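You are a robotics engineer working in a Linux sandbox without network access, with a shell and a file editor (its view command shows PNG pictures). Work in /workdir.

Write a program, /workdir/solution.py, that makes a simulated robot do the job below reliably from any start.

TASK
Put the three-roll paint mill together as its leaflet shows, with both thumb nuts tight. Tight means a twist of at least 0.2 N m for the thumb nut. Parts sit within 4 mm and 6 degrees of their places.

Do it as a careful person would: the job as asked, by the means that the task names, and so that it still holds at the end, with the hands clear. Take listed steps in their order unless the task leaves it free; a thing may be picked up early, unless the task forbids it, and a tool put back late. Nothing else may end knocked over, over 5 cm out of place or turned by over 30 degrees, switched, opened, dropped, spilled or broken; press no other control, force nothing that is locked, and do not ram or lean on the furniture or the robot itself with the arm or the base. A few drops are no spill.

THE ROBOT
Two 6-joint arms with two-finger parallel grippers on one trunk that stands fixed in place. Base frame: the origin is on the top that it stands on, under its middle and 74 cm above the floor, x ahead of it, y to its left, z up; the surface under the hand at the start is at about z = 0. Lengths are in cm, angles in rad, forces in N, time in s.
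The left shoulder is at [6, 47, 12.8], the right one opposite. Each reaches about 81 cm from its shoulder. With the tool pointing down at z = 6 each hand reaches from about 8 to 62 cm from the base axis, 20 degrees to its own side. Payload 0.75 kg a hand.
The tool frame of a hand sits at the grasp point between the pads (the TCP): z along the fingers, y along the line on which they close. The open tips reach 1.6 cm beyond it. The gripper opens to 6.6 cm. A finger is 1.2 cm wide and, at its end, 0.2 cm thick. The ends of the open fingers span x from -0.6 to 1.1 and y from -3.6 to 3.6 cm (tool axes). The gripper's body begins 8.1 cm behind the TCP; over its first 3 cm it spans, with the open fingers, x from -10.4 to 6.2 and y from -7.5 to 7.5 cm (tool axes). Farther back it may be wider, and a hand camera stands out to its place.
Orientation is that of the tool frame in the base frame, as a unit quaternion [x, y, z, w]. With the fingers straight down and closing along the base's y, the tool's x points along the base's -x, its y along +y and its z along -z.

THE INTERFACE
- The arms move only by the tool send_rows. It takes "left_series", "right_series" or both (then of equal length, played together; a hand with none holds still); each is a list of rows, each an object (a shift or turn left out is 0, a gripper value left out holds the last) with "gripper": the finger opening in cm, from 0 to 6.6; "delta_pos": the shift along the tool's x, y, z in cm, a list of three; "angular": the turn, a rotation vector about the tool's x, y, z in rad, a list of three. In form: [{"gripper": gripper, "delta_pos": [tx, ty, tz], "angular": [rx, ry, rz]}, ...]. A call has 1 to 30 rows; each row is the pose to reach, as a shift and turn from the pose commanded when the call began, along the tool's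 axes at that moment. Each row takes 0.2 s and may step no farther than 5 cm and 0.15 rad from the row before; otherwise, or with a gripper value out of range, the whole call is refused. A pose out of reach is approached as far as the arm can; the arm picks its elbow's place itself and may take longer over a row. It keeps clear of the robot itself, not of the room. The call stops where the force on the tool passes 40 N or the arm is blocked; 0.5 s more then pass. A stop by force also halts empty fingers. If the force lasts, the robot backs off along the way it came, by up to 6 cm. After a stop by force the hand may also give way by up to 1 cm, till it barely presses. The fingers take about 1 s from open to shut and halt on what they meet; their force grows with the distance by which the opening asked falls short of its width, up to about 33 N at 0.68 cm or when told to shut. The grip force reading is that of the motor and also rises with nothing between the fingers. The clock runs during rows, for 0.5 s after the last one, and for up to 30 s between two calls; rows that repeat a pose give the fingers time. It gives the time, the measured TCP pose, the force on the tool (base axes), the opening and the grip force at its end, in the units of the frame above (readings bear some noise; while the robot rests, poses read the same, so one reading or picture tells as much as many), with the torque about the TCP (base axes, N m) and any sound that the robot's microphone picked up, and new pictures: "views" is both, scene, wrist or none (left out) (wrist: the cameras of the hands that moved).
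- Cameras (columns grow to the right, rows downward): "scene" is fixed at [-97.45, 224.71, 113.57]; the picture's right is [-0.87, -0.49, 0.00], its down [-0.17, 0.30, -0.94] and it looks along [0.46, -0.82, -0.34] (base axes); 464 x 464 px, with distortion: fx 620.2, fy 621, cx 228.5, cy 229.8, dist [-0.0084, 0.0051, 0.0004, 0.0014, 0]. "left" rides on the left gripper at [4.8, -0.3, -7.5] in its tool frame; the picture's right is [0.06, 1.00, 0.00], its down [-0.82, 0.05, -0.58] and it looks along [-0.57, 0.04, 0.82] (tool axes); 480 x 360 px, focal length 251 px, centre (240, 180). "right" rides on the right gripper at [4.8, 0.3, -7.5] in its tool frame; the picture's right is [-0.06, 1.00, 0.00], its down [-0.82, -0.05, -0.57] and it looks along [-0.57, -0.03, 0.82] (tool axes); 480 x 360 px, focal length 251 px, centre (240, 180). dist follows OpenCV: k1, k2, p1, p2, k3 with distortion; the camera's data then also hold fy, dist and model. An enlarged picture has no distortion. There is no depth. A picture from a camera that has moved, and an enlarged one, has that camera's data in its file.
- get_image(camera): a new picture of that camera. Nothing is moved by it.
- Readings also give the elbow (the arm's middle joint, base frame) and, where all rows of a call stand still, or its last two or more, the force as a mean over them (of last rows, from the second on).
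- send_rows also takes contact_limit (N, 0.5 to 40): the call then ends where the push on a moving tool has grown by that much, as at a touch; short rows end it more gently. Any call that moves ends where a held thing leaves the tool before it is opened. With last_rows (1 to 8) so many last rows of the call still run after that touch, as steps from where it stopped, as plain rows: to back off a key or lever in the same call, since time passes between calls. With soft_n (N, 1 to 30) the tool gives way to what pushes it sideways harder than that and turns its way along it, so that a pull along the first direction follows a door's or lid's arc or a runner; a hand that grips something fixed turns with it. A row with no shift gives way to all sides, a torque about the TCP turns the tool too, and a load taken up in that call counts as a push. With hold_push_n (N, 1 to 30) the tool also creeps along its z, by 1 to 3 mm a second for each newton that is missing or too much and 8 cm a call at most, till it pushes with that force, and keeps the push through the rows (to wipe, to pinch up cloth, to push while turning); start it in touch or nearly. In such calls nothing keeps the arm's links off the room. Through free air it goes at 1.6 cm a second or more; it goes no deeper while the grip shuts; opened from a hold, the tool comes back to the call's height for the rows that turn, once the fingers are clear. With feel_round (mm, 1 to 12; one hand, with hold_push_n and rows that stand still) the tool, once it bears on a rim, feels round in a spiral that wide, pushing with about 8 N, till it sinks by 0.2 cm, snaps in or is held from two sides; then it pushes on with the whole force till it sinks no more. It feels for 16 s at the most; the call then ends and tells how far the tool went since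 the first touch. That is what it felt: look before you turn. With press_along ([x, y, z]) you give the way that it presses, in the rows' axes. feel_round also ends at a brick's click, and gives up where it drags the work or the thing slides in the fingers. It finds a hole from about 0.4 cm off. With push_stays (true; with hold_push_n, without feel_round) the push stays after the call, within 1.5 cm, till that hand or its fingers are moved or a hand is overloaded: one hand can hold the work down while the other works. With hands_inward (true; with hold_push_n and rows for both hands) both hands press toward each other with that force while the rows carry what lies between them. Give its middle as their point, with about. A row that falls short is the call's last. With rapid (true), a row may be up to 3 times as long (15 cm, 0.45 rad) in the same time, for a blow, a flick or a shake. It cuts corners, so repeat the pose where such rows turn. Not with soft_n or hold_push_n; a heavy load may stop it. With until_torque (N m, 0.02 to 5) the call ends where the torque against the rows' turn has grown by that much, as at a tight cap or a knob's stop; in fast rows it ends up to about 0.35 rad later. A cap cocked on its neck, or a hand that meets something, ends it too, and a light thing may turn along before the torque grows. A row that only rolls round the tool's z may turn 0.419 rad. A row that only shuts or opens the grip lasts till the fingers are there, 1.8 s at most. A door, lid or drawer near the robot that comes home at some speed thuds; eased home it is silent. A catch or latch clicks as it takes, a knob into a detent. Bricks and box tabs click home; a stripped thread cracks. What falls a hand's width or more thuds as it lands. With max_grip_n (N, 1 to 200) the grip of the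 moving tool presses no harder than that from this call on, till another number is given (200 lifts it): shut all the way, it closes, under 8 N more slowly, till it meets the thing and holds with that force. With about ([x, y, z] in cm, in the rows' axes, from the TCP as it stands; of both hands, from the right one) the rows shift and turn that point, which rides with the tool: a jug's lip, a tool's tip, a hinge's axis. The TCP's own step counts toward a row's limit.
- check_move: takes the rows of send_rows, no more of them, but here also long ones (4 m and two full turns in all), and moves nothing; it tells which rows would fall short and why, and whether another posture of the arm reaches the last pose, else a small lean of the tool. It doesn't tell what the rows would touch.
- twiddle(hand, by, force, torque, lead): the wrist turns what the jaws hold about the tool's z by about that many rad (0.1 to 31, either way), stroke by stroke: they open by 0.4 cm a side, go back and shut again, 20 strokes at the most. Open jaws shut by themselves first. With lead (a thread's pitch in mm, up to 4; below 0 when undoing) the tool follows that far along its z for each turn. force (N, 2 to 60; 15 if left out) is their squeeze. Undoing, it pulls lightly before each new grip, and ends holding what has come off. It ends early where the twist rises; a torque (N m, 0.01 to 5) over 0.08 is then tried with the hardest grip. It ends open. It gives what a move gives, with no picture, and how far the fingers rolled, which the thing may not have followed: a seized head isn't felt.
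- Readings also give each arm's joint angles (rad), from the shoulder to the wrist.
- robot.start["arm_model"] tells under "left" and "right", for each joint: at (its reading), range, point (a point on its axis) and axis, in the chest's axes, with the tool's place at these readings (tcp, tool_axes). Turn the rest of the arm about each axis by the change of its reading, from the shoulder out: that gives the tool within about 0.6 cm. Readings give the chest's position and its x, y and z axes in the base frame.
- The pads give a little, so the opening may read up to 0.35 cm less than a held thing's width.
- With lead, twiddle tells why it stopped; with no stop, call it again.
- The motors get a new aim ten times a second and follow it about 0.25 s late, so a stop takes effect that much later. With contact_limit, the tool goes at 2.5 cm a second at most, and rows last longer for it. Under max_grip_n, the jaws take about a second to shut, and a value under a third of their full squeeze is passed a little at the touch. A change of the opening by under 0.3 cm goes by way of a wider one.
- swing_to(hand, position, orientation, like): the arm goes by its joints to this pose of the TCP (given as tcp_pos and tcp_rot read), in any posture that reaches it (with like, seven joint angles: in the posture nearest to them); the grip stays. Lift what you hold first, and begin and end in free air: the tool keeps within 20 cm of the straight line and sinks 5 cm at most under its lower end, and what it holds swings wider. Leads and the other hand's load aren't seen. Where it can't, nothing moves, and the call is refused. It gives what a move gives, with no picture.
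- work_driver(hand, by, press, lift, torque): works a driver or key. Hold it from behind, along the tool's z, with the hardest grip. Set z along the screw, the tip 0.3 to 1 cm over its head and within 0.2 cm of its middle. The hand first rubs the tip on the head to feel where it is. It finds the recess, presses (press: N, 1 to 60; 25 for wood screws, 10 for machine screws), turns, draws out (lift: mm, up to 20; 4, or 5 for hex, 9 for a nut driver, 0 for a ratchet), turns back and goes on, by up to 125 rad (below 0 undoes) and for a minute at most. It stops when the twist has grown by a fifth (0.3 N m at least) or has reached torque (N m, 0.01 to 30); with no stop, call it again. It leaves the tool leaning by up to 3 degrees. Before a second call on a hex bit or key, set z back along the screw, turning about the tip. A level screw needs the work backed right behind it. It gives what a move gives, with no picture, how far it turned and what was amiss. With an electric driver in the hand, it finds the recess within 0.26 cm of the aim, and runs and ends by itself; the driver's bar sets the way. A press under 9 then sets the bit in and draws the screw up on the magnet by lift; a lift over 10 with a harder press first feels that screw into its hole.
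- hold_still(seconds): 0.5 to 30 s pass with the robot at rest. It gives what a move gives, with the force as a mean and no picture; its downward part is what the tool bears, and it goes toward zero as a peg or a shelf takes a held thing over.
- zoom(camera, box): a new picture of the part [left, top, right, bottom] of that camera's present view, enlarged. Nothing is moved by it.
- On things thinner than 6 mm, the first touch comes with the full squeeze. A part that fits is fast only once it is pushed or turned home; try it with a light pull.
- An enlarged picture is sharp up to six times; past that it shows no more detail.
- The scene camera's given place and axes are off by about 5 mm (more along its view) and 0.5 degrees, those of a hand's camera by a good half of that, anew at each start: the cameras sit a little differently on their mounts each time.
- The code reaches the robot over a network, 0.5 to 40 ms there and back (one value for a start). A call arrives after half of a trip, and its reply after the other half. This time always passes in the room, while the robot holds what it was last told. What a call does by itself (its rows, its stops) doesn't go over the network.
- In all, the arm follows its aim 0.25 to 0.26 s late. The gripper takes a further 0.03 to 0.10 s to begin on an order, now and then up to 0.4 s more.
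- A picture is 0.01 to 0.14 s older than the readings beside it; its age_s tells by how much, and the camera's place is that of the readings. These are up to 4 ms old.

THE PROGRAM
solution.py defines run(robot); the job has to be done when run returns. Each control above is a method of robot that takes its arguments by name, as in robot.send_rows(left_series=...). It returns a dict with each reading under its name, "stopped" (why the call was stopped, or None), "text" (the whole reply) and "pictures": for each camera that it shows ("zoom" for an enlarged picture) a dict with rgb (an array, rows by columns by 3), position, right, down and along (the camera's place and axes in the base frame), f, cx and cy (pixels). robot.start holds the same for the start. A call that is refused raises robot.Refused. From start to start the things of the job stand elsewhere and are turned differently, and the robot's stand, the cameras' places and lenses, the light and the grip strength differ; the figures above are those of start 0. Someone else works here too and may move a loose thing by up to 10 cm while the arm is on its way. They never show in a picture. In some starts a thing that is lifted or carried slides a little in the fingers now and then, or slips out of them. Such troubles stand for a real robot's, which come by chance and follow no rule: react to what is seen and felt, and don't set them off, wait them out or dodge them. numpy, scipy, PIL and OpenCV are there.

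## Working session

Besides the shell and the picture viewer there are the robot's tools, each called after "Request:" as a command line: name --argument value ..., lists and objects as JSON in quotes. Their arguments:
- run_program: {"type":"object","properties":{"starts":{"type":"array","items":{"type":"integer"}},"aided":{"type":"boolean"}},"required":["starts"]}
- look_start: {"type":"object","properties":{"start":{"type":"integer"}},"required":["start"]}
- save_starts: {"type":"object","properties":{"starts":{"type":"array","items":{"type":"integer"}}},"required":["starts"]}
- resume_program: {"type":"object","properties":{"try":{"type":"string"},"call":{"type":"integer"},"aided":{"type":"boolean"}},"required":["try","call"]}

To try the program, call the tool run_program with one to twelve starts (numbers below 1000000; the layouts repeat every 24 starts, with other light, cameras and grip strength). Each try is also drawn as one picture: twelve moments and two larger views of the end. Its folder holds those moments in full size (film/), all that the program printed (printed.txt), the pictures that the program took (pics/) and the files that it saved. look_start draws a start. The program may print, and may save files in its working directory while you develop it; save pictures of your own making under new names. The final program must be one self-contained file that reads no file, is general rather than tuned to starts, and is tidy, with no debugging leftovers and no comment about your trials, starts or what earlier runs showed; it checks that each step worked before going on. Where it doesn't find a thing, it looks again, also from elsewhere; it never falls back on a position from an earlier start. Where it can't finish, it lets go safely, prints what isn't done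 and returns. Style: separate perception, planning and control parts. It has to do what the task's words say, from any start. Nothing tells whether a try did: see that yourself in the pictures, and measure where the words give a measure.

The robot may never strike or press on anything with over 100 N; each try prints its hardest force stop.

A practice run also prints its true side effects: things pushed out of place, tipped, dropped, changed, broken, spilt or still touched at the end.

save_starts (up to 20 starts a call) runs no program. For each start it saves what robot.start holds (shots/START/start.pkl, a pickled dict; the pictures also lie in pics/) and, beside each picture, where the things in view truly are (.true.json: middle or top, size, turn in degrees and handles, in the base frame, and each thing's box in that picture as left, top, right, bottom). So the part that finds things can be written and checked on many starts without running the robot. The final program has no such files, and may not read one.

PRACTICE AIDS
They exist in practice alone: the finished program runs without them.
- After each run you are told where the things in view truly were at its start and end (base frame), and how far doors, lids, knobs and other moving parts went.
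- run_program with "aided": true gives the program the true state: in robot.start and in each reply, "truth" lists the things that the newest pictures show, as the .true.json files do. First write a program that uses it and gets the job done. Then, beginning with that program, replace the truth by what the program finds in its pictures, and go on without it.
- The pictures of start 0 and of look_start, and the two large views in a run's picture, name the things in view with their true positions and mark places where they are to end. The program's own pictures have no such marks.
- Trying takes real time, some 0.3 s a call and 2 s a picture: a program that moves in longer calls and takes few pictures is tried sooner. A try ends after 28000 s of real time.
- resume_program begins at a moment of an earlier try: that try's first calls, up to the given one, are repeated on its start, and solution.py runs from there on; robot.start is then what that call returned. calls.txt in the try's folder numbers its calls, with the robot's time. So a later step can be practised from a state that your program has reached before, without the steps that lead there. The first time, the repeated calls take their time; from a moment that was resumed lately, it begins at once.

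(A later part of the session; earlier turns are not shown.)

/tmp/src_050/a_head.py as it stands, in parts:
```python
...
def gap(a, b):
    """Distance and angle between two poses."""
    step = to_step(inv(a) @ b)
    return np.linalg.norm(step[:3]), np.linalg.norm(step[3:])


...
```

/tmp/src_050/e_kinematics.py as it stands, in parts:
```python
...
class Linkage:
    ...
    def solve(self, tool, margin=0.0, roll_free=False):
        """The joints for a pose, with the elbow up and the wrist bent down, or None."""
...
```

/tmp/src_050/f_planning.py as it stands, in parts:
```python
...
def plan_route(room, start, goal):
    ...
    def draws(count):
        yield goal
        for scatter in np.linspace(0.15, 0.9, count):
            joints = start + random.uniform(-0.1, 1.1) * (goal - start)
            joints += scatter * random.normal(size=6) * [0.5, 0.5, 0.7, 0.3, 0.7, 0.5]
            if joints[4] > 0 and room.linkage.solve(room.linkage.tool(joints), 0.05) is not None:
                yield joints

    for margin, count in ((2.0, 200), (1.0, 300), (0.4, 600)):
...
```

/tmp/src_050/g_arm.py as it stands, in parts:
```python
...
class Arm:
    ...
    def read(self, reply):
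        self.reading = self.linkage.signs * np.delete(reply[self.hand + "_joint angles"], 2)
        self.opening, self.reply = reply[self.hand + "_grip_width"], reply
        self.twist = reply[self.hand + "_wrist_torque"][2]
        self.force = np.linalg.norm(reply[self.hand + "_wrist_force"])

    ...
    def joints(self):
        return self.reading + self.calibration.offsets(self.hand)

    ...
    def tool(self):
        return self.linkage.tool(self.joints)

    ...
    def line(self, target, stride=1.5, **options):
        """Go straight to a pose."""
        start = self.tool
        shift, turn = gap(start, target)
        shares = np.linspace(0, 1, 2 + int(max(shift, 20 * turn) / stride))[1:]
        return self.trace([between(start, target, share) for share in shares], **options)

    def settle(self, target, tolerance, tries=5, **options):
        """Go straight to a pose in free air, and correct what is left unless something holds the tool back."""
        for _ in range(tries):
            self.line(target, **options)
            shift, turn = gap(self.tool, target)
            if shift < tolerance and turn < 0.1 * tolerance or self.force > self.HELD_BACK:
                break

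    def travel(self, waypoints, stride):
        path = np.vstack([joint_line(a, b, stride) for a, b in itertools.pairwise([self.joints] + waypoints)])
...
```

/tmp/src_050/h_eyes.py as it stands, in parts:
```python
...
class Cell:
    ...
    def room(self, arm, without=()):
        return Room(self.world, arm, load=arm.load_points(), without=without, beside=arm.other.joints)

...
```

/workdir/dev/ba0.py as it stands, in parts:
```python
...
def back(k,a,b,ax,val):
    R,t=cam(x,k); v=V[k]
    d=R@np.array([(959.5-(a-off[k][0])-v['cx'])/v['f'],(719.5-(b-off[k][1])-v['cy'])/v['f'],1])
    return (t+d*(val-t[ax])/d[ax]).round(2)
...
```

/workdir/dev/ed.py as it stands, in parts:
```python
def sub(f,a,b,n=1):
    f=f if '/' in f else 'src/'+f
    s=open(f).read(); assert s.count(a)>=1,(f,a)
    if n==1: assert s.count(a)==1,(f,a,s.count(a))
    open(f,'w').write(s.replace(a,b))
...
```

```bash
cd /workdir && cat src/c_parts.py src/h_eyes.py && cat dev/ed.py dev/trace.py | head -120
```

```text
DOWN = np.diag([-1.0, 1.0, -1.0])


SLIDES, LIFTS, MOUNTS = range(3)


class Grip:
    """A way to hold a part.

    tool    the tool's pose in the part's axes
    width   what the fingers hold between them
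    use     whether it only slides the part, also lifts it, or also mounts it
    spare   how much wider the fingers may be open
    droop   how far the part's far end may sink
    """

    def __init__(self, tool, width, cost=0.0, use=MOUNTS, spare=2.0, droop=0.0):
        self.tool, self.width, self.cost, self.use, self.spare, self.droop = tool, width, cost, use, spare, droop


def pinch(point, closing, approach, depth, width, lean=0.0, cost=0.0, **more):
    """A grip in which the fingertips reach `depth` past a point, and lean about the line on which they close."""
    axes = np.column_stack([np.cross(closing, approach), closing, approach]) @ rot(Y * lean)
    return Grip(pose(point, axes) @ pose((-FINGER_MIDDLE, 0, depth - FINGERTIP)), width, cost + abs(lean), **more)


class Kind:
    """A kind of part.

    seats     its places in the mill, in the order of the leaflet
    turns     the turns that leave it as it is
    grips     the ways to hold it
    way_in    from where it is pushed to its seat, in the mill's axes
    fall      how far above its seat it may be let go
    detour    the shifts from its seat by which it comes there, if not from straight above
    rests     lists of the turns in which it can lie on the bench, by rank: it can be mounted from
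              those of the first list, and be turned from each rank to the one before
    """

    def __init__(self, name, shape, seats, turns, grips, way_in, fall=0.0, detour=(), rests=([pose()],)):
        self.name, self.shape, self.seats, self.turns, self.grips = name, shape, seats, turns, list(grips)
        self.way_in, self.fall, self.detour, self.rests = np.array(way_in, float), fall, detour, rests
        self.points = shape.wire(0.8)
        self.matters = 1 - np.abs(unit(rotvec(turns[1][:3, :3]))) if len(turns) > 2 else np.ones(3)

    def rank(self, place):
        """The rank of the rest that a pose is nearest to."""
        return np.argmax([max((rest @ turn)[2, :3] @ place[2, :3] for rest in rests for turn in self.turns)
                          for rests in self.rests])

    def rest_for(self, grip, rank):
        """The rest of a rank in which the tool is most upright with this grip."""
        return min((rest @ turn for rest in self.rests[rank] for turn in self.turns),
                   key=lambda rest: slant(rest @ grip.tool))


def slant(tool):
    """How far the tool's axis is from pointing straight down."""
    return np.arccos(np.clip(-tool[2, 2], -1, 1))


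def turns_about(axis, degrees):
    return [pose(rotation=rot(axis * angle * DEG)) for angle in degrees]


SIDES, LEANS = (-1, 1), np.array([0, -15, 15, -30, 30]) * DEG


def roll_grips(left_gear, right_gear, balance):
    """A roll is held round its body.  Where the fingers can't get round that, it is lifted by the
    faces of a gear, or slid by a spindle."""
    for turn, side in itertools.product(turns_about(Y, (0, -15, 15, -30, 30)), SIDES):
        across, down, cost = turn[:3, 0] * side, -turn[:3, 2], 1.5 * abs(turn[0, 2])
        for lean in (0, -15, 15, -28, 28, -38, 38):
            yield pinch(Y * balance, across, down, 0.7, 4.0, lean * DEG, cost)
        for end, gear in zip(SIDES, (right_gear, left_gear)):
            for lean in LEANS[:3]:
                yield pinch(Y * end * 2.8, across, down, 0.7, 4.0, lean, cost + 1.0, use=LIFTS)
            for aside in (0, -1.2, 1.2) if gear else ():
                yield pinch(apply(turn, (aside, end * 7.135, 0)), Y * side, down, 0.4 if aside else -0.7, 0.79, 0.0,
                            cost + 1.5, use=LIFTS if aside or gear[0] > 2 else SLIDES, spare=1.0, droop=2.0)
            for lean in (15, 30):
                yield pinch(Y * end * (7.135 if gear else 5.95), across, down, 0.5, 2 * gear[0] if gear else 1.2,
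                            -lean * side * end * DEG, cost, use=SLIDES)


def comb_grips():
    """Across its bar.  On its side it is held from bar to block, or turned up by its middle block."""
    for side, lean in itertools.product(SIDES, LEANS):
        for x in (2.1, -2.05):
            yield pinch((x, 0, 2.25), Y * side, -Z, 0.38, 1.6, lean, 0.5 * (side * x < 0) + 0.6 * (x > 0))
        for x in (-4.1, 0, 4.1):
            yield pinch((x, 0, 2.25), Y * side, -Z, 0.8, 1.6, lean, 0.2 * abs(x), use=LIFTS)
        for flank in SIDES:
            yield pinch((0, 0, 1.3), Z * side, -Y * flank, 0.3, 2.6, lean, use=LIFTS)
    for flank in SIDES:
        for side, angle, y in ((flank, 62, 0.4), (-flank, 54, 0.38)):
            approach = -rot(-X * flank * angle * DEG)[:, 2]
            yield pinch((0, flank * y, 0.6), X * side, approach, 0, 1.11, use=LIFTS, spare=1.4)


def nut_grips():
    for turn, side, (lean, depth) in itertools.product(
            turns_about(Z, range(0, 360, 30)), SIDES,
            ((0, 0.7), (20, 0.6), (40, 0.5), (52, 0.45), (90, 0.5), (133, 0.05), (142, 0.05), (180, 0.25))):
        if lean % 180 or side > 0:
            yield pinch((0, 0, 1.0), turn[:3, 1], -turn[:3, :3] @ rot(Y * side * lean * DEG)[:, 2], depth, NUT_WIDTH,
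                        use=LIFTS if lean else MOUNTS)


def hopper_grips():
    """Across its top, or else by one wall.  It is turned by an end wall."""
    for side, lean in itertools.product(SIDES, LEANS):
        yield pinch((0, side * 1.5, 3.9), X * side, -Z, 0.8, 4.6, lean)
        for wall in SIDES:
            along, _, up = rot(Y * wall * 0.2).T
            yield pinch((0, wall * 4.23, 3.5), Y * side, -Z, 0.5, 0.24, lean, 1.0)
            yield pinch((wall * 2.08, 0, 3.5), along * side, -up, 0.5, 0.23, lean, 1.0, use=LIFTS, spare=1.4)
            yield pinch((wall * 1.9, 0, 2.0), up * side, -along * wall, 0.7, 4.08, lean, use=LIFTS)
    for side, wall, flank in itertools.product(SIDES, SIDES, SIDES):
        for x, z, angle in ((0.9, 3.6, 40), (0.45, 0.2, 136), (0, 0.3, 180)):
            approach = -rot(Y * flank * angle * DEG)[:, 2]
            yield pinch((-flank * x, wall * 4.23, z), Y * side, approach, 0.4, 0.24, 0.0, 1.0, use=LIFTS, spare=1.4)


def chute_grips():
    for side, lean, wall, x in itertools.product(SIDES, LEANS, SIDES, (-3.8, -6, -1.2)):
        yield pinch((x, wall * 4.36, 0.7), Y * side, -Z, 0.5, 0.28, lean, 0.2 * abs(x + 3.8),
                    use=MOUNTS if x == -3.8 else LIFTS)


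def crank_grips():
    """Across its hub.  On its side it is turned on to the hub's inner face by its handle."""
    for side in SIDES:
        for lean in LEANS[:3]:
            yield pinch((0, -1.0, 0), X * side, -Z, 0.6, 2.2, lean, 0.5 * (side < 0))
        for angle in (40, 48, 90):
            yield pinch((0, -1.25, 0), X * side, -rot(X * angle * DEG)[:, 2], 0.55, 2.2, 0.0, 0.8,
                        use=MOUNTS if angle < 90 else LIFTS)
        for flank, angle in itertools.product(SIDES, (38, 52, 90)):
            approach = rot(Z * flank * angle * DEG)[:, 1]
            yield pinch((0, -2.0, -4.43), Z * side, approach, 0.25, 1.54, use=LIFTS, spare=1.4)


def roll_kind(name, left_gear, right_gear, slot, balance):
    return Kind(name, roll_shape(left_gear, right_gear), [pose((slot * PITCH, 0, ROLL_HEIGHT))],
                turns_about(Y, (0, -15, 15, -30, 30)), roll_grips(left_gear, right_gear, balance), (0, 0, 6.2), 1.9)


TWO_GEAR_ROLL = roll_kind("two-gear roll", (2.72, BLACK), (1.46, BRASS), 0, 0.4)
BRASS_GEAR_ROLL = roll_kind("brass-gear roll", None, (2.72, BRASS), 1, -0.7)
BLACK_GEAR_ROLL = roll_kind("black-gear roll", (1.46, BLACK), None, -1, 0.3)
COMB = Kind("bearing comb", comb_shape(), [pose((0, y, COMB_TOP - 2.6)) for y in (COMB_Y, -COMB_Y)], [pose()],
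            comb_grips(), (0, 0, 2.6), 0.5, rests=([pose()], turns_about(X, (90, -90))))
NUT = Kind("thumb nut", nut_shape(), [pose((STUD_X, y, COMB_TOP)) for y in (COMB_Y, -COMB_Y)],
           turns_about(Z, range(0, 360, 30)), nut_grips(), (0, 0, 2.5),
           rests=[turns_about(Y, [angle]) for angle in (0, 90, 180)])
HOPPER = Kind("hopper", hopper_shape(), [pose((PIN_X, 0, COMB_TOP - 1.14))], turns_about(Z, (0, 180)),
              hopper_grips(), (0, 0, 2.0), rests=[turns_about(Y, [angle]) for angle in (0, 78.5, 180)])
CHUTE = Kind("apron chute", chute_shape(), [pose(CHUTE_PIN, rot(-Y * CHUTE_SLOPE))], [pose()],
             chute_grips(), (0, 0, 3.3))
CRANK = Kind("crank", crank_shape(), [pose(DRIVE)], [pose()], crank_grips(), (0, -2.9, 0),
             detour=[(0, 5, 10), (0, -4.4, 10), (0, -4.4, 0)], rests=(turns_about(X, [-87]), turns_about(Y, (86, -86))))
ROLLS = [TWO_GEAR_ROLL, BRASS_GEAR_ROLL, BLACK_GEAR_ROLL]
LEAFLET_ORDER = [*ROLLS, COMB, NUT, HOPPER, CHUTE, CRANK]

# What else the arms must keep off: the robot's own mast and arm bases, and, in the mill's axes, the
# walls of the room's corner and the rear of the next work place.
TRUNK = Shape([Cylinder(2, 0, 8.5, 4.7, BLACK),
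               Polyhedron([(x + dx, y, z) for x, z in ((0, 8), (-16, 60)) for dx in (-2.5, 2.5) for y in (-2.5, 2.5)],
                          BLACK)])
ARM_BASE = Shape([Cylinder(2, -12.8, -11.8, 10.5, BLACK), Cylinder(2, -11.8, 4, 6.8, BLACK),
                  box((-19, 0), (-5.5, 5.5), (-12.8, -4.5), BLACK)])
WALLS = Shape([box((-200, 200), (-100, -60.5), (0, 200), TABLE), box((43, 100), (-200, 200), (0, 200), TABLE),
               prism(1, 36, 200, [(16.7, 0), (30, 26.5), (43, 26.5), (43, 0)], TABLE)])

# The leaflet leans back from its foot, which runs along y, and stands on a flap.
BOARD = Shape([prism(1, -21, 21, [(0, 0), (13.3, 26.5), (13.6, 26.5), (0.3, 0)], PAPER)])
LEAFLET = Shape([prism(1, -21, 21, [(0, 0), (13.3, 26.5), (19.3, 0)], PAPER)])
CRANK_ON_POST = Shape(CRANK.shape.solids + POST.solids)
# ======================================================================================
# Control: looking
# ======================================================================================

BENCH = ((0, 72), (-66, 42))


class Cell:
    """Both arms and what is known of the bench: moves that keep off things, and looks."""

    def __init__(self, robot):
        self.robot, self.calibration = robot, Calibration(robot.start, ("left", "right"))
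        self.world = World(self.calibration)
        self.left, self.right = self.arms = [Arm(robot, hand, self.calibration) for hand in ("left", "right")]
        self.left.other, self.right.other = self.right, self.left

    def room(self, arm, without=()):
        return Room(self.world, arm, load=arm.load_points(), without=without, beside=arm.other.joints)

    def go(self, arm, joints):
        route = plan_route(self.room(arm), arm.joints, joints)
        if route is None:
            raise Trouble("there is no free way for the %s arm" % arm.hand)
        arm.travel(route, 3.0 if arm.held else 4.5)

    def park(self, arm):
        if np.abs(arm.parking - arm.joints).max() > 0.15:
            self.go(arm, arm.parking)

    def visit(self, arm, point, distance, spin=0.0, lean=0.0):
        """Bring an arm's camera to look at a point.  Returns whether it can."""
        self.park(arm.other)
        joints = plan_viewpoint(self.room(arm), self.calibration.mount(arm.hand), np.array(point), distance, spin, lean)
        if joints is not None:
            self.go(arm, joints)
        return joints is not None

    def fit_fingers(self, arm):
        """Learn from the fingertips in a picture where the camera sits.  Returns whether they were seen."""
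        fingers = finger_shape(round(arm.opening, 1))
        sight = arm.look(apply(arm.tool, fingers.corners[fingers.corners[:, 2] > 0] * (1, 1.4, 1)), masked=False)

        def sighting(state):
            return inv(self.calibration.mount(arm.hand, state))

        guess, _, doubt = self.calibration.expect(sighting)
        shifts = 0.6 * np.array(list(itertools.product(range(-1, 2), range(-1, 2), range(-2, 3))))
        fit = max((fit_shape(fingers, guess, doubt, sight.views, (), shifted(guess, shift), (14, 8, 4, 3))
                   for shift in shifts), key=lambda fit: fit.score)
        if fit.score < 0.82:
            return False
        self.calibration.learn(sighting, fit)
        return True

    def fit_frame(self, arm, sight, least=0.45, seen_at=None):
        """Learn the arm's errors from a sight of the frame.  Returns whether the frame was seen."""
        def sighting(state):
            return inv(sight.camera(state)) @ self.calibration.frame(state)

        self.calibration.loosen(arm.hand, Calibration.DRIFT)
        guess, _, doubt = self.calibration.expect(sighting)
        others = sight.placed(self.world.scene([FRAME]) + arm.load_scene())
        if seen_at is None:
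            fit = seek_shape(FRAME, guess, doubt, sight.views, others)
        else:
            fit = fit_shape(FRAME, guess, doubt, sight.views, others, inv(sight.camera()) @ seen_at)
        if fit.score > least and fit.count > 55:
            self.calibration.learn(sighting, fit)
            return True
        return False

    def find_frame(self, arm):
        """Look for the frame, first in the middle of the bench."""
        for y, x, spin in itertools.product((-5, -20, 10), (32, 20), (0, 1.2)):
            point = apply(self.calibration.frame(), (0, 0, 0)) if self.world.frame_found else (x, y, 0)
            if self.visit(arm, point, 36, spin):
                sight = arm.look()
                finding = FRAME_PATTERN.search([sight], ((10, 56), (-35, 25)), self.world.robot)
                if finding:
                    if not self.world.frame_found:
                        self.calibration.place_frame(finding.place)
                    if self.fit_frame(arm, sight, seen_at=finding.place):
                        self.world.frame_found = True
                        return
        raise Trouble("the %s camera does not find the frame" % arm.hand)

    def calibrate(self, arm):
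        """Look at the frame from several postures.  Returns the sights."""
        fingers_seen = self.fit_fingers(arm)
        self.find_frame(arm)
        sights = []
        for spin, lean in ((0, 0), (1.6, 0.3), (-1.6, 0.3), (0.4, 0.55), (-0.8, -0.3), (2.4, 0), (0, 0.3)):
            if len(sights) < 5 and self.visit(arm, apply(self.calibration.frame(), (0, 0, 5)), 27, spin, lean):
                fingers_seen = fingers_seen or self.fit_fingers(arm)
                sight = arm.look()
                if self.fit_frame(arm, sight):
                    sights.append(sight)
        if len(sights) < 3:
            raise Trouble("the %s camera does not make out the frame" % arm.hand)
        return sights

    def scan(self, spin=0.0):
        """Sights of the whole bench."""
        sights = []
        for row, y in enumerate((29, 10, -9, -28, -45)):
            for x in (-18, 2, 22)[::1 - 2 * (row % 2)]:
                point = apply(self.calibration.frame(), (x, y, 0))
                arm = nearest(self.arms, point)
                if self.visit(arm, point, 38, spin):
                    sights.append(arm.look())
        return sights

    def search(self, thing, sights, area, hints=(), count=6):
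        """Look for a loose part in an area and note its place.  Returns whether it was found."""
        kind, world = thing.kind, self.world
        findings = [PATTERNS[kind].search(sights, area, world.scene([thing] + [POST] * (kind is CRANK)), hints, count)]
        if thing.handled and kind in FALLEN_PATTERNS:
            findings.append(FALLEN_PATTERNS[kind].search(sights, area, world.scene([thing]), hints, 8))
        finding = max(filter(None, findings), default=None)
        if finding:
            thing.place = world.grounded(kind, finding.place)
            if finding.shape is CRANK_ON_POST:
                world.fixtures[POST] = finding.place
        return bool(finding)

    def survey(self, sights, handled=False):
        """Find the leaflet, the loose parts, the rack and the clutter anew, in sights of the whole bench."""
        world = self.world
        sights = [sight for arm in self.arms for sight in arm.balance([s for s in sights if s.hand == arm.hand])]
        world.things = [thing for thing in world.things if thing not in world.loose()]
        board = BOARD_PATTERN.search(sights, ((40, 85), BENCH[1]), world.scene([LEAFLET]), count=1)
        if board:
            world.fixtures[LEAFLET] = board.place
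        for kind in PATTERNS:
            for _ in range(len(kind.seats) - sum(thing.kind is kind for thing in world.things)):
                thing = Thing(kind, None, handled)
                if self.search(thing, sights, BENCH):
                    world.things.append(thing)
        rack = RACK_PATTERN.search(sights, BENCH, world.scene([RACK]), count=2)
        if rack:
            world.fixtures[RACK] = rack.place
        world.clutter = Clutter(sights, BENCH, world.scene())

    def refind(self, thing, sights, reach):
        """Look for a loose part round the place where it was, and in the seats that it may have fallen
        into from there.  Returns whether it was found."""
        kind, frame = thing.kind, self.calibration.frame()
        seats = [frame @ shifted(seat, left * unit(kind.way_in)) for seat in kind.seats for left in (0.1, 0.7)
                 if thing.handled and not self.world.seated_at(seat)]
        hints = [thing.place] + [seat for seat in seats if np.linalg.norm((seat - thing.place)[:2, 3]) < 5]
        return self.search(thing, sights, around(thing.centre, reach), hints, 3)

    def locate(self, arm, thing):
        """Take a nearer look at a loose part and its neighbours, and look round if it has been moved."""
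        sights = []
        for distance, spin in ((24, 0), (24, 1.3), (36, -1.3), (36, 0.6)):
            if self.visit(arm, thing.centre, distance, spin):
                sights.append(arm.look(apply(thing.place, thing.kind.shape.corners)))
            if len(sights) > 1 and self.refind(thing, sights[-2:], 16):
                for other in self.world.loose():
                    if other is not thing and np.linalg.norm(other.centre - thing.centre) < 16:
                        self.refind(other, sights[-2:], 14)
                return
        self.world.things.remove(thing)
        raise Trouble("the %s is not where it was" % thing.kind.name)
def sub(f,a,b,n=1):
    f=f if '/' in f else 'src/'+f
    s=open(f).read(); assert s.count(a)>=1,(f,a)
    if n==1: assert s.count(a)==1,(f,a,s.count(a))
    open(f,'w').write(s.replace(a,b))
def between(f,a,b,new):
    f=f if '/' in f else 'src/'+f
    s=open(f).read(); i=s.index(a); j=s.index(b,i) if b else len(s); open(f,'w').write(s[:i]+new+s[j:])
import sys
def _t(name,near=None):
    L=[t for t in LOG[-1][2].get('truth') or [] if t['name']==TRUE_NAMES[name]]
    if near is not None: L.sort(key=lambda t:np.linalg.norm(np.array(t['centre'])-near))
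    return ('%s y%d t%d'%(L[0]['centre'],L[0]['yaw'],L[0]['tilt']) if L else '-')
def _call(): return len(LOG)-1+BASE[0]
BASE=[0]; OUT=open('trace.txt','w',buffering=1)
def say(*a): print('%d'%_call(),*a,file=OUT)
_print=print
def print(*a,**k):
    if 'file' not in k:
        say('>>>',*a)
        if not str(a[0]).startswith('In place'): _print(_call(),*a,**k)
    else: _print(*a,**k)
def wrap_method(cls,name,after=None,before=None):
    f=getattr(cls,name)
    def g(self,*a,**k):
        b=before(self,*a,**k) if before else None
        r=f(self,*a,**k)
        if after: after(self,r,b,*a,**k)
        return r
    setattr(cls,name,g)
def yawof(k,p): return wrap(heading(p)-(np.pi/2 if k is not CRANK else -np.pi/2))/DEG
LAST=[None]
_seek=seek_shape
def seek_shape(shape,guess,cov,views,others=(),**kw):
    f=_seek(shape,guess,cov,views,others,**kw); LAST[0]=(shape,guess,f,others,f.place.copy()); return f
def lastfit(tag):
    shape,guess,f,others,pl=LAST[0]; d=to_step(inv(guess@pose(shape.centre))@pl@pose(shape.centre))
    names={k.shape:k.name for k in LEAFLET_ORDER}; names.update({FRAME:'frame',POST:'post',RACK:'rack'})
    note('fit',tag2=tag,shape=names.get(shape),guess=guess,place=pl,others=[(names[s],p) for s,p in others if s in names],**VIEW[0])
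    return 's%.2f n%d d%s %s'%(f.score,f.count,d[:3],np.degrees(d[3:]).round(1))
VIEW=[None]
def _looked(arm,s,b,*a,**k):
    s.call=len(LOG)-len(s.views); VIEW[0]=dict(call=s.call,nviews=len(s.views),gains=arm.gains,opening=arm.opening,mount=arm.calibration.mount(arm.hand),camera=s.camera())
wrap_method(Arm,'look',_looked)
def _sent(arm,r,b,*a,**k):
    if r: say('   STOP',arm.reply['stopped'][:60],arm.reply[arm.hand+'_wrist_force'])
    for key,v in arm.reply.items():
        if key not in START[0] and key not in ('truth','pictures') and 'allow a turn' not in key and 'mean' not in key and not key.startswith('stop'): say('   NOTE',key[:80],str(v)[:90])
wrap_method(Arm,'send',_sent)
wrap_method(Cell,'fit_frame',lambda c,r,b,arm,s,least=0.45,seen_at=None: least<0.4 and say('   frame',r,lastfit('frame')))
wrap_method(Cell,'survey',lambda c,r,b,*a,**k: say('SURVEY',len(c.world.fixtures),[(t.kind.name[:5],t.centre.round().tolist()) for t in c.world.loose()],c.calibration.state[:3]))
def _refind(c,r,b,th,sights,reach):
    if reach==16 or not r or gap(b,th.place)[0]>1.5: say('  refind' if reach==16 else '  neighbour',th.kind.name,r,MERIT[-2 if th.handled and th.kind in FALLEN_PATTERNS else -1:],th.centre,'y%d'%yawof(th.kind,th.place),'up',th.place[2,:3].round(1),'moved %.1f'%gap(b,th.place)[0],'true',_t(th.kind.name,th.centre))
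MERIT=[0]
wrap_method(Pattern,'search',lambda p,r,b,*a,**k: MERIT.append(round(float(r.merit),2) if r else 0))
wrap_method(Cell,'refind',_refind,lambda c,th,*a: th.place.copy())
wrap_method(Handler,'measure',lambda c,p,b,arm,th,d: say('   measure',lastfit('measure'),'a%.2f'%AGREE[0],*(['NONE','true',_t(th.kind.name,th.centre)] if p is None else [apply(p,th.kind.shape.centre),'y%d'%yawof(th.kind,p),'true',_t(th.kind.name,apply(p,th.kind.shape.centre))])))
AGREE=[0]; wrap_method(Sight,'agreement',lambda s,r,b,*a: AGREE.__setitem__(0,r[0]))
def _held(c,r,b,arm,d,swung=False):
    k=arm.held.kind; p=arm.tool@arm.in_hand; e=apply(p,k.shape.centre); say('   held',lastfit('held'),'w',arm.opening,e,'y%d'%yawof(k,p),'true',_t(k.name,e))
wrap_method(Handler,'fit_held',_held)
wrap_method(Handler,'take',None,lambda c,th,t: say('TAKE',th.kind.name,t.arm.hand,'slant %d'%(slant(th.place@t.grip.tool)/DEG),'at',apply(t.grip.tool,(0.4,0,1.6)),'open',t.opening,'cost %.1f'%t.cost,'out',np.array(t.way_out).round(1).tolist()))
wrap_method(Handler,'push_home',None,lambda c,arm,seat,short: say(' SEAT short %.1f'%short,arm.joints))
wrap_method(Arm,'settle',lambda arm,r,b,t,tol,*a,**k: gap(arm.tool,t)[0]>1.5*tol and say('    unsettled %.2f'%tol,(arm.tool-t)[:3,3],arm.joints))
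wrap_method(Handler,'set_down',None,lambda c,arm,p: say(' SET DOWN',p[:3,3],'up',p[2,:3].round(1),'slant %d'%(slant(p@inv(arm.in_hand))/DEG)))
wrap_method(Handler,'misfit',lambda c,r,b,*a: say('   misfit left %.2f across %.2f angle %.1f'%(r[0],r[1],r[2]/DEG)))
AIM=[None]
wrap_method(Handler,'feel_in',lambda *a: AIM.__setitem__(0,None),lambda c,arm,aim,*a: AIM.__setitem__(0,aim))
wrap_method(Job,'recover',None,lambda c: AIM.__setitem__(0,None))
wrap_method(Arm,'trace',lambda arm,r,b,poses,**k: AIM[0] is not None and say('    rub' if len(poses)>5 else '    push',(poses[-1]@arm.in_hand-AIM[0])[:3,3],'->',(arm.tool@arm.in_hand-AIM[0])[:3,3],arm.reply[arm.hand+'_wrist_force']))
wrap_method(Fitter,'stroke',lambda c,r,b,arm,axis,hold,roll,**k: k and say('   stroke h%.1f'%(axis[2,3]-COMB_TOP),'q6 %.2f'%arm.joints[5],(arm.tool@inv(hold)-axis)[:3,3],'w',arm.opening,'T',arm.twist,arm.reply[arm.hand+'_wrist_force']))
wrap_method(Fitter,'tightness',lambda c,r,b,arm: say('  tightness %.2f'%r,[(x[2][arm.hand+'_wrist_torque'][2],x[2][arm.hand+'_grip_width']) for x in LOG[b:]]),lambda c,arm: len(LOG))
def _ck(c,kind,seat=None):
    n=sum(t.seat is not None for t in c.world.things); w=c.world
    if any(a.held for a in c.arms) or (n,kind) in DONE: return
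    DONE.add((n,kind))
    pickle.dump(dict(v2=1,start=START[0],state=c.calibration.state,cov=c.calibration.covariance,post=w.fixtures.get(POST),leaf=w.fixtures.get(LEAFLET),rack=w.fixtures.get(RACK),clutter=w.clutter.__dict__,
        things=[(t.kind.name,t.place,t.seat) for t in w.things],arms=[(a.slack,a.reply,a.gains) for a in c.arms],call=_call()),open(f'ck{n}{"" if kind else "c"}.pkl','wb'))
    say('CHECKPOINT',n,'call',_call())
Job.ATTEMPTS=6
DONE=set(); START=[None]
wrap_method(Job,'mount',None,_ck); wrap_method(Job,'clear_frame',None,lambda c:_ck(c,None))
def restore(robot,path):
    d=pickle.load(open('/workdir/runs/'+path+'.pkl','rb')); robot.start=START[0]=d['start']; c=Job(robot); BASE[0]=d['call']; w=c.world
    c.calibration.state,c.calibration.covariance=d['state'],d['cov']; w.frame_found=True; w.fixtures={s:p for s,p in ((POST,d['post']),(LEAFLET,d['leaf']),(RACK,d.get('rack'))) if p is not None}; w.clutter=Clutter.__new__(Clutter); w.clutter.__dict__=d['clutter']; w.clutter.field=w.clutter.field if d.get('v2') else w.clutter.distances(w.clutter.field<0)
    for n,p,s in d['things']:
        t=Thing([k for k in LEAFLET_ORDER if k.name==n][0],p); t.seat=s; w.things.append(t)
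    for a,(sl,rep,g) in zip(c.arms,d['arms']): a.slack=sl; a.read(rep); a.gains=g
    return c
_run=run
@recorded
def run(robot):
    START[0]=robot.start; _run(robot)
```

```bash
cd /workdir && python3 - <<'E'
exec(open('dev/ed.py').read())
sub('f_planning.py','''            if joints[4] > 0 and room.linkage.solve(room.linkage.tool(joints), 0.05) is not None:
                yield joints
''','''            solved = room.linkage.solve(room.linkage.tool(joints), 0.05)
            if solved is not None and np.allclose(solved, joints, atol=1e-3):
                yield joints
''')
sub('g_arm.py','''        """Go straight to a pose in free air, and correct what is left unless something holds the tool back."""
        for _ in range(tries):
            self.line(target, **options)
            shift, turn = gap(self.tool, target)
            if shift < tolerance and turn < 0.1 * tolerance or self.force > self.HELD_BACK:
                break
''','''        """Go straight to a pose in free air, and correct what is left unless something holds the tool back.
        After so many tries, twice the tolerance will do."""
        for allowed in [tolerance] * (tries - 1) + [2 * tolerance] * 4:
            self.line(target, **options)
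            shift, turn = gap(self.tool, target)
            if shift < allowed and turn < 0.1 * allowed or self.force > self.HELD_BACK:
                break
''')
E
grep -n "settle(" src/*.py; grep -h unsettled runs/05[01]_*/trace.txt | awk '{print $3,$4,$5,$6,$7}' | head -60; python3 dev/build.py rec trace; cat dev/rec.py; cat dev/ends.py
```

```text
src/g_arm.py:99:    def settle(self, target, tolerance, tries=5, **options):
src/i_hands.py:89:        arm.settle(tool(RETREAT), 0.2)
src/i_hands.py:91:        arm.settle(tool(RETREAT), 0.2, opening=take.opening)
src/i_hands.py:95:                arm.settle(tool(back), 0.15, 4)
src/i_hands.py:146:        arm.settle(tool(2), 0.3)
src/i_hands.py:157:        arm.settle(shifted(place, SKIM * Z) @ inv(arm.in_hand), 0.15, 3, stride=0.6)
src/i_hands.py:173:        arm.settle(tool(kind.way_in), 0.2)
src/i_hands.py:220:            arm.settle(shifted(aim, way) @ inv(arm.in_hand), 0.12)
src/i_hands.py:231:            arm.settle(shifted(aim, way) @ inv(arm.in_hand), 0.2)
src/ia_nuts.py:28:            arm.settle(arm.linkage.tool(plan_twist(arm.linkage, self.over_stud(seat, 1.4, aside), hold, -SWING)), 0.1)
src/ia_nuts.py:46:        arm.settle(shifted(start, 2.5 * Z), 0.2, opening=5.0)
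src/ia_nuts.py:49:            arm.settle(start, 0.2, 3)
0.12 [-0.17 -0.03 0.24] [-1.16
0.15 [0.11 0.14 0.76] [
0.12 [-0. 0.08 -0.3 ]
0.12 [-0.02 0.24 0.24] [
0.10 [-0.11 -0.22 -0.18] [
0.12 [-0.08 0.23 0.1 ]
0.10 [-0.14 -0.08 0.36] [
0.15 [ 0.07 -0.25 -0.07]
0.12 [0.1 0.09 0.21] [
0.15 [-0.16 0.18 -0.1 ]
0.15 [ 0.39 -0.04 0.21]
0.12 [0.29 0.03 0.16] [-1.16
0.12 [0.11 0.14 0.18] [
0.12 [-0.07 0.1 -0.14] [
0.12 [-0.05 0.03 0.46] [-1.17
0.20 [ 0. 0.01 -0.4
0.10 [ 0.09 0.13 -0.07]
0.12 [ 0.25 0.04 -0.14]
0.12 [-0.03 0.11 -0.18] [
0.15 [0.23 0. 0.14] [
0.12 [ 0.26 -0.12 0.11]
0.15 [-0.06 0.13 0.44] [
import pickle, time, traceback
np.set_printoptions(suppress=True, precision=2, linewidth=200)
LOG=[]; TRUTH={}; NOTES=[]
class Recorder:
    def __init__(s, robot):
        s._r=robot; s.start=robot.start; s.Refused=robot.Refused; s._keep('start',{},robot.start)
    def _keep(s,name,kw,r):
        d={k:v for k,v in r.items() if k!='pictures'}
        d['pictures']={c:{k:v for k,v in p.items() if k!='rgb'} for c,p in (r.get('pictures') or {}).items()}
        LOG.append((name,kw,d))
        for t in r.get('truth') or []:
            c=np.array(t['centre']); L=TRUTH.setdefault(t['name'],[])
            if t['name'] in('bearing comb','thumb nut'): L[:]=[o for o in L if np.linalg.norm(c-o['centre'])>1.5]+[t]
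            else: L[:]=[t]
    def __getattr__(s,name):
        def call(**kw):
            r=getattr(s._r,name)(**kw); s._keep(name,kw,r); return r
        return call
def note(tag,**kw): NOTES.append((len(LOG)-1,tag,kw))
TRUE_NAMES={'two-gear roll':'two-gear roll','brass-gear roll':'brass-gear roll','black-gear roll':'black-gear roll','bearing comb':'bearing comb','thumb nut':'thumb nut','hopper':'steel hopper','apron chute':'steel apron chute','crank':'roll mill crank'}
def true_pose(kind,t):
    return pose(t['centre'],rot(Z*np.radians(t['yaw']+(90 if kind is not CRANK else -90))))@pose(-kind.shape.centre)
def last_truth(kind,near=None):
    L=[t for t in LOG[-1][2].get('truth') or [] if t['name']==TRUE_NAMES[kind.name]]
    if near is not None: L.sort(key=lambda t:np.linalg.norm(np.array(t['centre'])-near))
    return L[0] if L else None
def fmt(p): return '%s %s'%(p[:3,3],np.degrees(rotvec(p[:3,:3])).round(1))
def recorded(f):
    def run(robot):
        t=time.process_time()
        try: f(Recorder(robot))
        except Exception: print(traceback.format_exc()[-330:]); open('error.txt','w').write(traceback.format_exc())
        finally: pickle.dump((LOG,NOTES),open('log.pkl','wb')); print('cpu %.0f'%(time.process_time()-t))
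    return run
exec(open('/workdir/dev/off.py').read())
SE={'two-gear roll':[(0,0,7.3)],'brass-gear roll':[(4.1,-0.55,7.3)],'black-gear roll':[(-4.1,0.55,7.3)],'bearing comb':[(0,5.6,9.8),(0,-5.6,9.8)],'thumb nut':[(-2.05,5.6,11.3),(-2.05,-5.6,11.3)],'steel hopper':[(2.25,0,11.5)],'steel apron chute':[(-10,0,4.9)],'roll mill crank':[(8,-11.2,5.1)]}
for f in sorted(sum((glob.glob('/workdir/runs/%s*/log.pkl'%a) for a in sys.argv[1:]),[])):
    R=Run(f.split('/')[3]); st=int(f.split('/')[3].split('start')[1]); fy={4:-9,11:-9,2:-14}.get(st%24,-4); out=[]
    for n,seats in SE.items():
        for s in seats:
            s=np.add(s,(33.4,fy,0)); best=None
            for _,_,r in R.log[::-1]:
                c=[t for t in r.get('truth') or [] if t['name']==n and np.linalg.norm(t['centre']-s)<2]
                if c: best=c[0]; break
            out.append('%s %s'%(n.split()[-1][:3],'--' if best is None else '%.2f'%np.linalg.norm(best['centre']-s)))
    T=[float(l.split()[2]) for l in open(R.dir+'/trace.txt') if 'tightness' in l]
    print(f.split('/')[3],*out,T)
```

Request:
run_program --starts '[120,121,122,124]' --aided true

```text
start 120: the program ran to its end; ended at 1378 s after 834 calls; force stops 0; side effects: none; picture: runs/052_start120/film.png
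truly, at the start (base frame, cm): two-gear roll middle [34.9, 17.5, 3.4], turned -90.0 degrees; brass-gear roll middle [16.3, 6.5, 2.3], turned -59.0 degrees; black-gear roll middle [20.3, 23.2, 2.0], turned -116.0 degrees; bearing comb middle [14.8, -24.5, 1.9], turned -96.0 degrees; bearing comb middle [46.4, -25.5, 1.9], turned -5.0 degrees; steel hopper middle [33.6, -22.5, 2.0], turned -108.0 degrees; steel apron chute middle [45.1, -43.0, 0.9], turned 86.0 degrees; roll mill crank middle [33.4, -34.0, 5.1], turned 90.0 degrees; thumb nut middle [49.7, -2.7, 0.8], turned 137.0 degrees; thumb nut middle [25.8, -23.3, 0.8], turned 88.0 degrees; piston middle [32.4, 32.5, 4.1], turned -90.0 degrees; steel barrel middle [33.4, 40.5, 3.1], turned -90.0 degrees; leaflet middle [64.9, -10.5, 13.3], turned -90.0 degrees; brass screw cap middle [24.4, 41.0, 0.8], turned 90.0 degrees
truly, at the end (base frame, cm): two-gear roll middle [33.4, -4.1, 7.3], turned -90.0 degrees; brass-gear roll middle [37.5, -4.5, 7.3], turned -90.0 degrees; black-gear roll middle [29.3, -3.6, 7.3], turned -90.0 degrees; bearing comb middle [33.5, -9.6, 9.8], turned -90.0 degrees; bearing comb middle [33.4, 1.7, 9.8], turned -90.0 degrees; steel hopper middle [35.7, -3.9, 11.5], turned -90.0 degrees; steel apron chute middle [23.4, -4.0, 4.9], turned -90.0 degrees; roll mill crank middle [41.4, -15.2, 5.1], turned 80.0 degrees; thumb nut middle [31.3, 1.6, 11.3], turned -138.0 degrees; thumb nut middle [31.4, -9.6, 11.3], turned 158.0 degrees; steel barrel middle [33.4, 40.5, 3.1], turned -90.0 degrees; brass screw cap middle [24.4, 41.0, 0.8], turned 90.0 degrees; leaflet middle [59.7, 53.0, 13.3], turned -90.0 degrees
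834 The mill is put together and both nuts are tight.
834 cpu 59

start 121: the program ran to its end; ended at 1365 s after 816 calls; force stops 0; side effects: none; picture: runs/052_start121/film.png
truly, at the start (base frame, cm): two-gear roll middle [34.9, 17.5, 3.4], turned -90.0 degrees; brass-gear roll middle [19.3, 17.3, 2.3], turned -128.0 degrees; black-gear roll middle [42.1, 17.8, 3.4], turned -90.0 degrees; bearing comb middle [20.3, -22.7, 1.9], turned 158.0 degrees; bearing comb middle [16.7, 4.8, 1.9], turned 65.0 degrees; steel hopper middle [35.6, -43.5, 2.0], turned 171.0 degrees; steel apron chute middle [53.6, -36.2, 0.9], turned 120.0 degrees; roll mill crank middle [33.4, -34.0, 5.1], turned 90.0 degrees; thumb nut middle [22.0, -37.4, 0.8], turned 43.0 degrees; thumb nut middle [17.1, -6.7, 0.8], turned -86.0 degrees; leaflet middle [57.7, -3.4, 13.3], turned -88.0 degrees; piston middle [32.4, 32.5, 4.1], turned -90.0 degrees; palm knob middle [23.9, 34.0, 1.2], turned 90.0 degrees; steel barrel middle [33.4, 40.5, 3.1], turned -90.0 degrees
truly, at the end (base frame, cm): two-gear roll middle [33.4, -4.2, 7.3], turned -90.0 degrees; brass-gear roll middle [37.5, -4.5, 7.3], turned -90.0 degrees; black-gear roll middle [29.3, -3.6, 7.3], turned -90.0 degrees; bearing comb middle [33.3, -9.6, 9.8], turned -90.0 degrees; bearing comb middle [33.4, 1.6, 9.8], turned -90.0 degrees; steel hopper middle [35.6, -3.9, 11.5], turned -90.0 degrees; steel apron chute middle [23.4, -4.0, 4.9], turned -90.0 degrees; roll mill crank middle [41.4, -15.3, 5.1], turned 74.0 degrees; thumb nut middle [31.3, -9.6, 11.3], turned -152.0 degrees; thumb nut middle [31.3, 1.6, 11.3], turned 162.0 degrees; piston middle [32.4, 32.5, 4.1], turned -90.0 degrees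; palm knob middle [23.9, 34.0, 1.2], turned 90.0 degrees
148 Trouble: the left hand has no room there
816 The mill is put together and both nuts are tight.
816 cpu 62

start 122: the program ran to its end; ended at 1287 s after 790 calls; force stops 0; side effects: none; picture: runs/052_start122/film.png
truly, at the start (base frame, cm): two-gear roll middle [18.5, 6.6, 2.3], turned 95.0 degrees; brass-gear roll middle [50.7, 13.1, 2.3], turned 169.0 degrees; black-gear roll middle [17.1, -8.4, 2.5], turned 7.0 degrees; bearing comb middle [20.2, -57.0, 1.9], turned -118.0 degrees; bearing comb middle [40.2, -49.8, 1.9], turned -146.0 degrees; steel hopper middle [47.8, -26.7, 2.0], turned 64.0 degrees; steel apron chute middle [9.8, -21.8, 0.9], turned -92.0 degrees; roll mill crank middle [33.4, -44.0, 5.1], turned 90.0 degrees; thumb nut middle [22.2, -34.3, 0.8], turned 135.0 degrees; thumb nut middle [39.6, -36.8, 0.8], turned -167.0 degrees; brass nozzle middle [23.9, 59.2, 2.9], turned -90.0 degrees; steel barrel middle [33.4, 30.5, 3.1], turned -90.0 degrees; empty paint tube middle [23.9, 65.2, 4.5], turned -90.0 degrees; yoke middle [33.4, 62.8, 1.6], turned -90.0 degrees; brass screw cap middle [24.4, 31.0, 0.8], turned 90.0 degrees; tube socket middle [40.9, 62.0, 2.1], turned -90.0 degrees
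truly, at the end (base frame, cm): two-gear roll middle [33.4, -13.9, 7.3], turned -90.0 degrees; brass-gear roll middle [37.5, -14.6, 7.3], turned -90.0 degrees; black-gear roll middle [29.3, -13.5, 7.3], turned -90.0 degrees; bearing comb middle [33.4, -19.7, 9.8], turned -90.0 degrees; bearing comb middle [33.4, -8.4, 9.8], turned -90.0 degrees; steel hopper middle [35.6, -14.0, 11.5], turned 90.0 degrees; steel apron chute middle [23.4, -13.9, 4.9], turned -90.0 degrees; roll mill crank middle [41.4, -25.2, 5.1], turned 97.0 degrees; thumb nut middle [31.3, -8.4, 11.3], turned 49.0 degrees; thumb nut middle [31.3, -19.6, 11.3], turned 128.0 degrees; steel barrel middle [33.4, 30.5, 3.1], turned -90.0 degrees; leaflet middle [59.8, 43.0, 13.3], turned -90.0 degrees; brass screw cap middle [24.4, 31.0, 0.8], turned 90.0 degrees; piston middle [32.4, 22.5, 4.1], turned -90.0 degrees; palm knob middle [23.9, 24.0, 1.2], turned 90.0 degrees
101 Trouble: stopped in row 2 (right hand): the held thing left the tool
419 Trouble: stopped in row 2 (right hand): the held thing left the tool
790 The mill is put together and both nuts are tight.
790 cpu 60

start 124: the program ran to its end; ended at 1341 s after 842 calls; force stops 0; side effects: none; picture: runs/052_start124/film.png
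truly, at the start (base frame, cm): two-gear roll middle [34.9, 12.5, 3.4], turned -90.0 degrees; brass-gear roll middle [20.2, 4.5, 2.3], turned -24.0 degrees; black-gear roll middle [53.2, 6.7, 2.0], turned -96.0 degrees; bearing comb middle [22.1, -44.7, 1.9], turned 179.0 degrees; bearing comb middle [12.3, -11.1, 1.9], turned -62.0 degrees; steel hopper middle [46.9, -9.5, 2.0], turned -104.0 degrees; steel apron chute middle [51.5, -52.0, 0.9], turned -117.0 degrees; roll mill crank middle [33.4, -39.0, 5.1], turned 90.0 degrees; thumb nut middle [26.6, -20.5, 0.8], turned 121.0 degrees; piston middle [32.4, 27.5, 4.1], turned -90.0 degrees; palm knob middle [23.9, 29.0, 1.2], turned 90.0 degrees; leaflet middle [64.0, -11.4, 13.3], turned -92.0 degrees; steel barrel middle [33.4, 35.5, 3.1], turned -90.0 degrees; brass screw cap middle [24.4, 36.0, 0.8], turned 90.0 degrees
truly, at the end (base frame, cm): two-gear roll middle [33.4, -9.1, 7.3], turned -90.0 degrees; brass-gear roll middle [37.6, -9.7, 7.3], turned -90.0 degrees; black-gear roll middle [29.3, -8.3, 7.3], turned -90.0 degrees; bearing comb middle [33.4, -14.5, 9.8], turned -90.0 degrees; bearing comb middle [33.3, -3.4, 9.8], turned -90.0 degrees; steel hopper middle [35.6, -9.0, 11.5], turned -90.0 degrees; steel apron chute middle [23.4, -9.0, 4.9], turned -90.0 degrees; roll mill crank middle [41.4, -20.2, 5.1], turned 94.0 degrees; steel barrel middle [33.4, 35.5, 3.1], turned -90.0 degrees; brass screw cap middle [24.4, 36.0, 0.8], turned 90.0 degrees; brass nozzle middle [23.9, 64.2, 2.9], turned -90.0 degrees; leaflet middle [59.8, 48.0, 13.3], turned -90.0 degrees; piston middle [32.4, 27.5, 4.1], turned -90.0 degrees; palm knob middle [23.9, 29.0, 1.2], turned 90.0 degrees; yoke middle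 [33.4, 67.8, 1.6], turned -90.0 degrees; tube socket middle [40.9, 67.0, 2.1], turned -90.0 degrees
375 Trouble: the bearing comb does not go into its place
842 The mill is put together and both nuts are tight.
842 cpu 58
```

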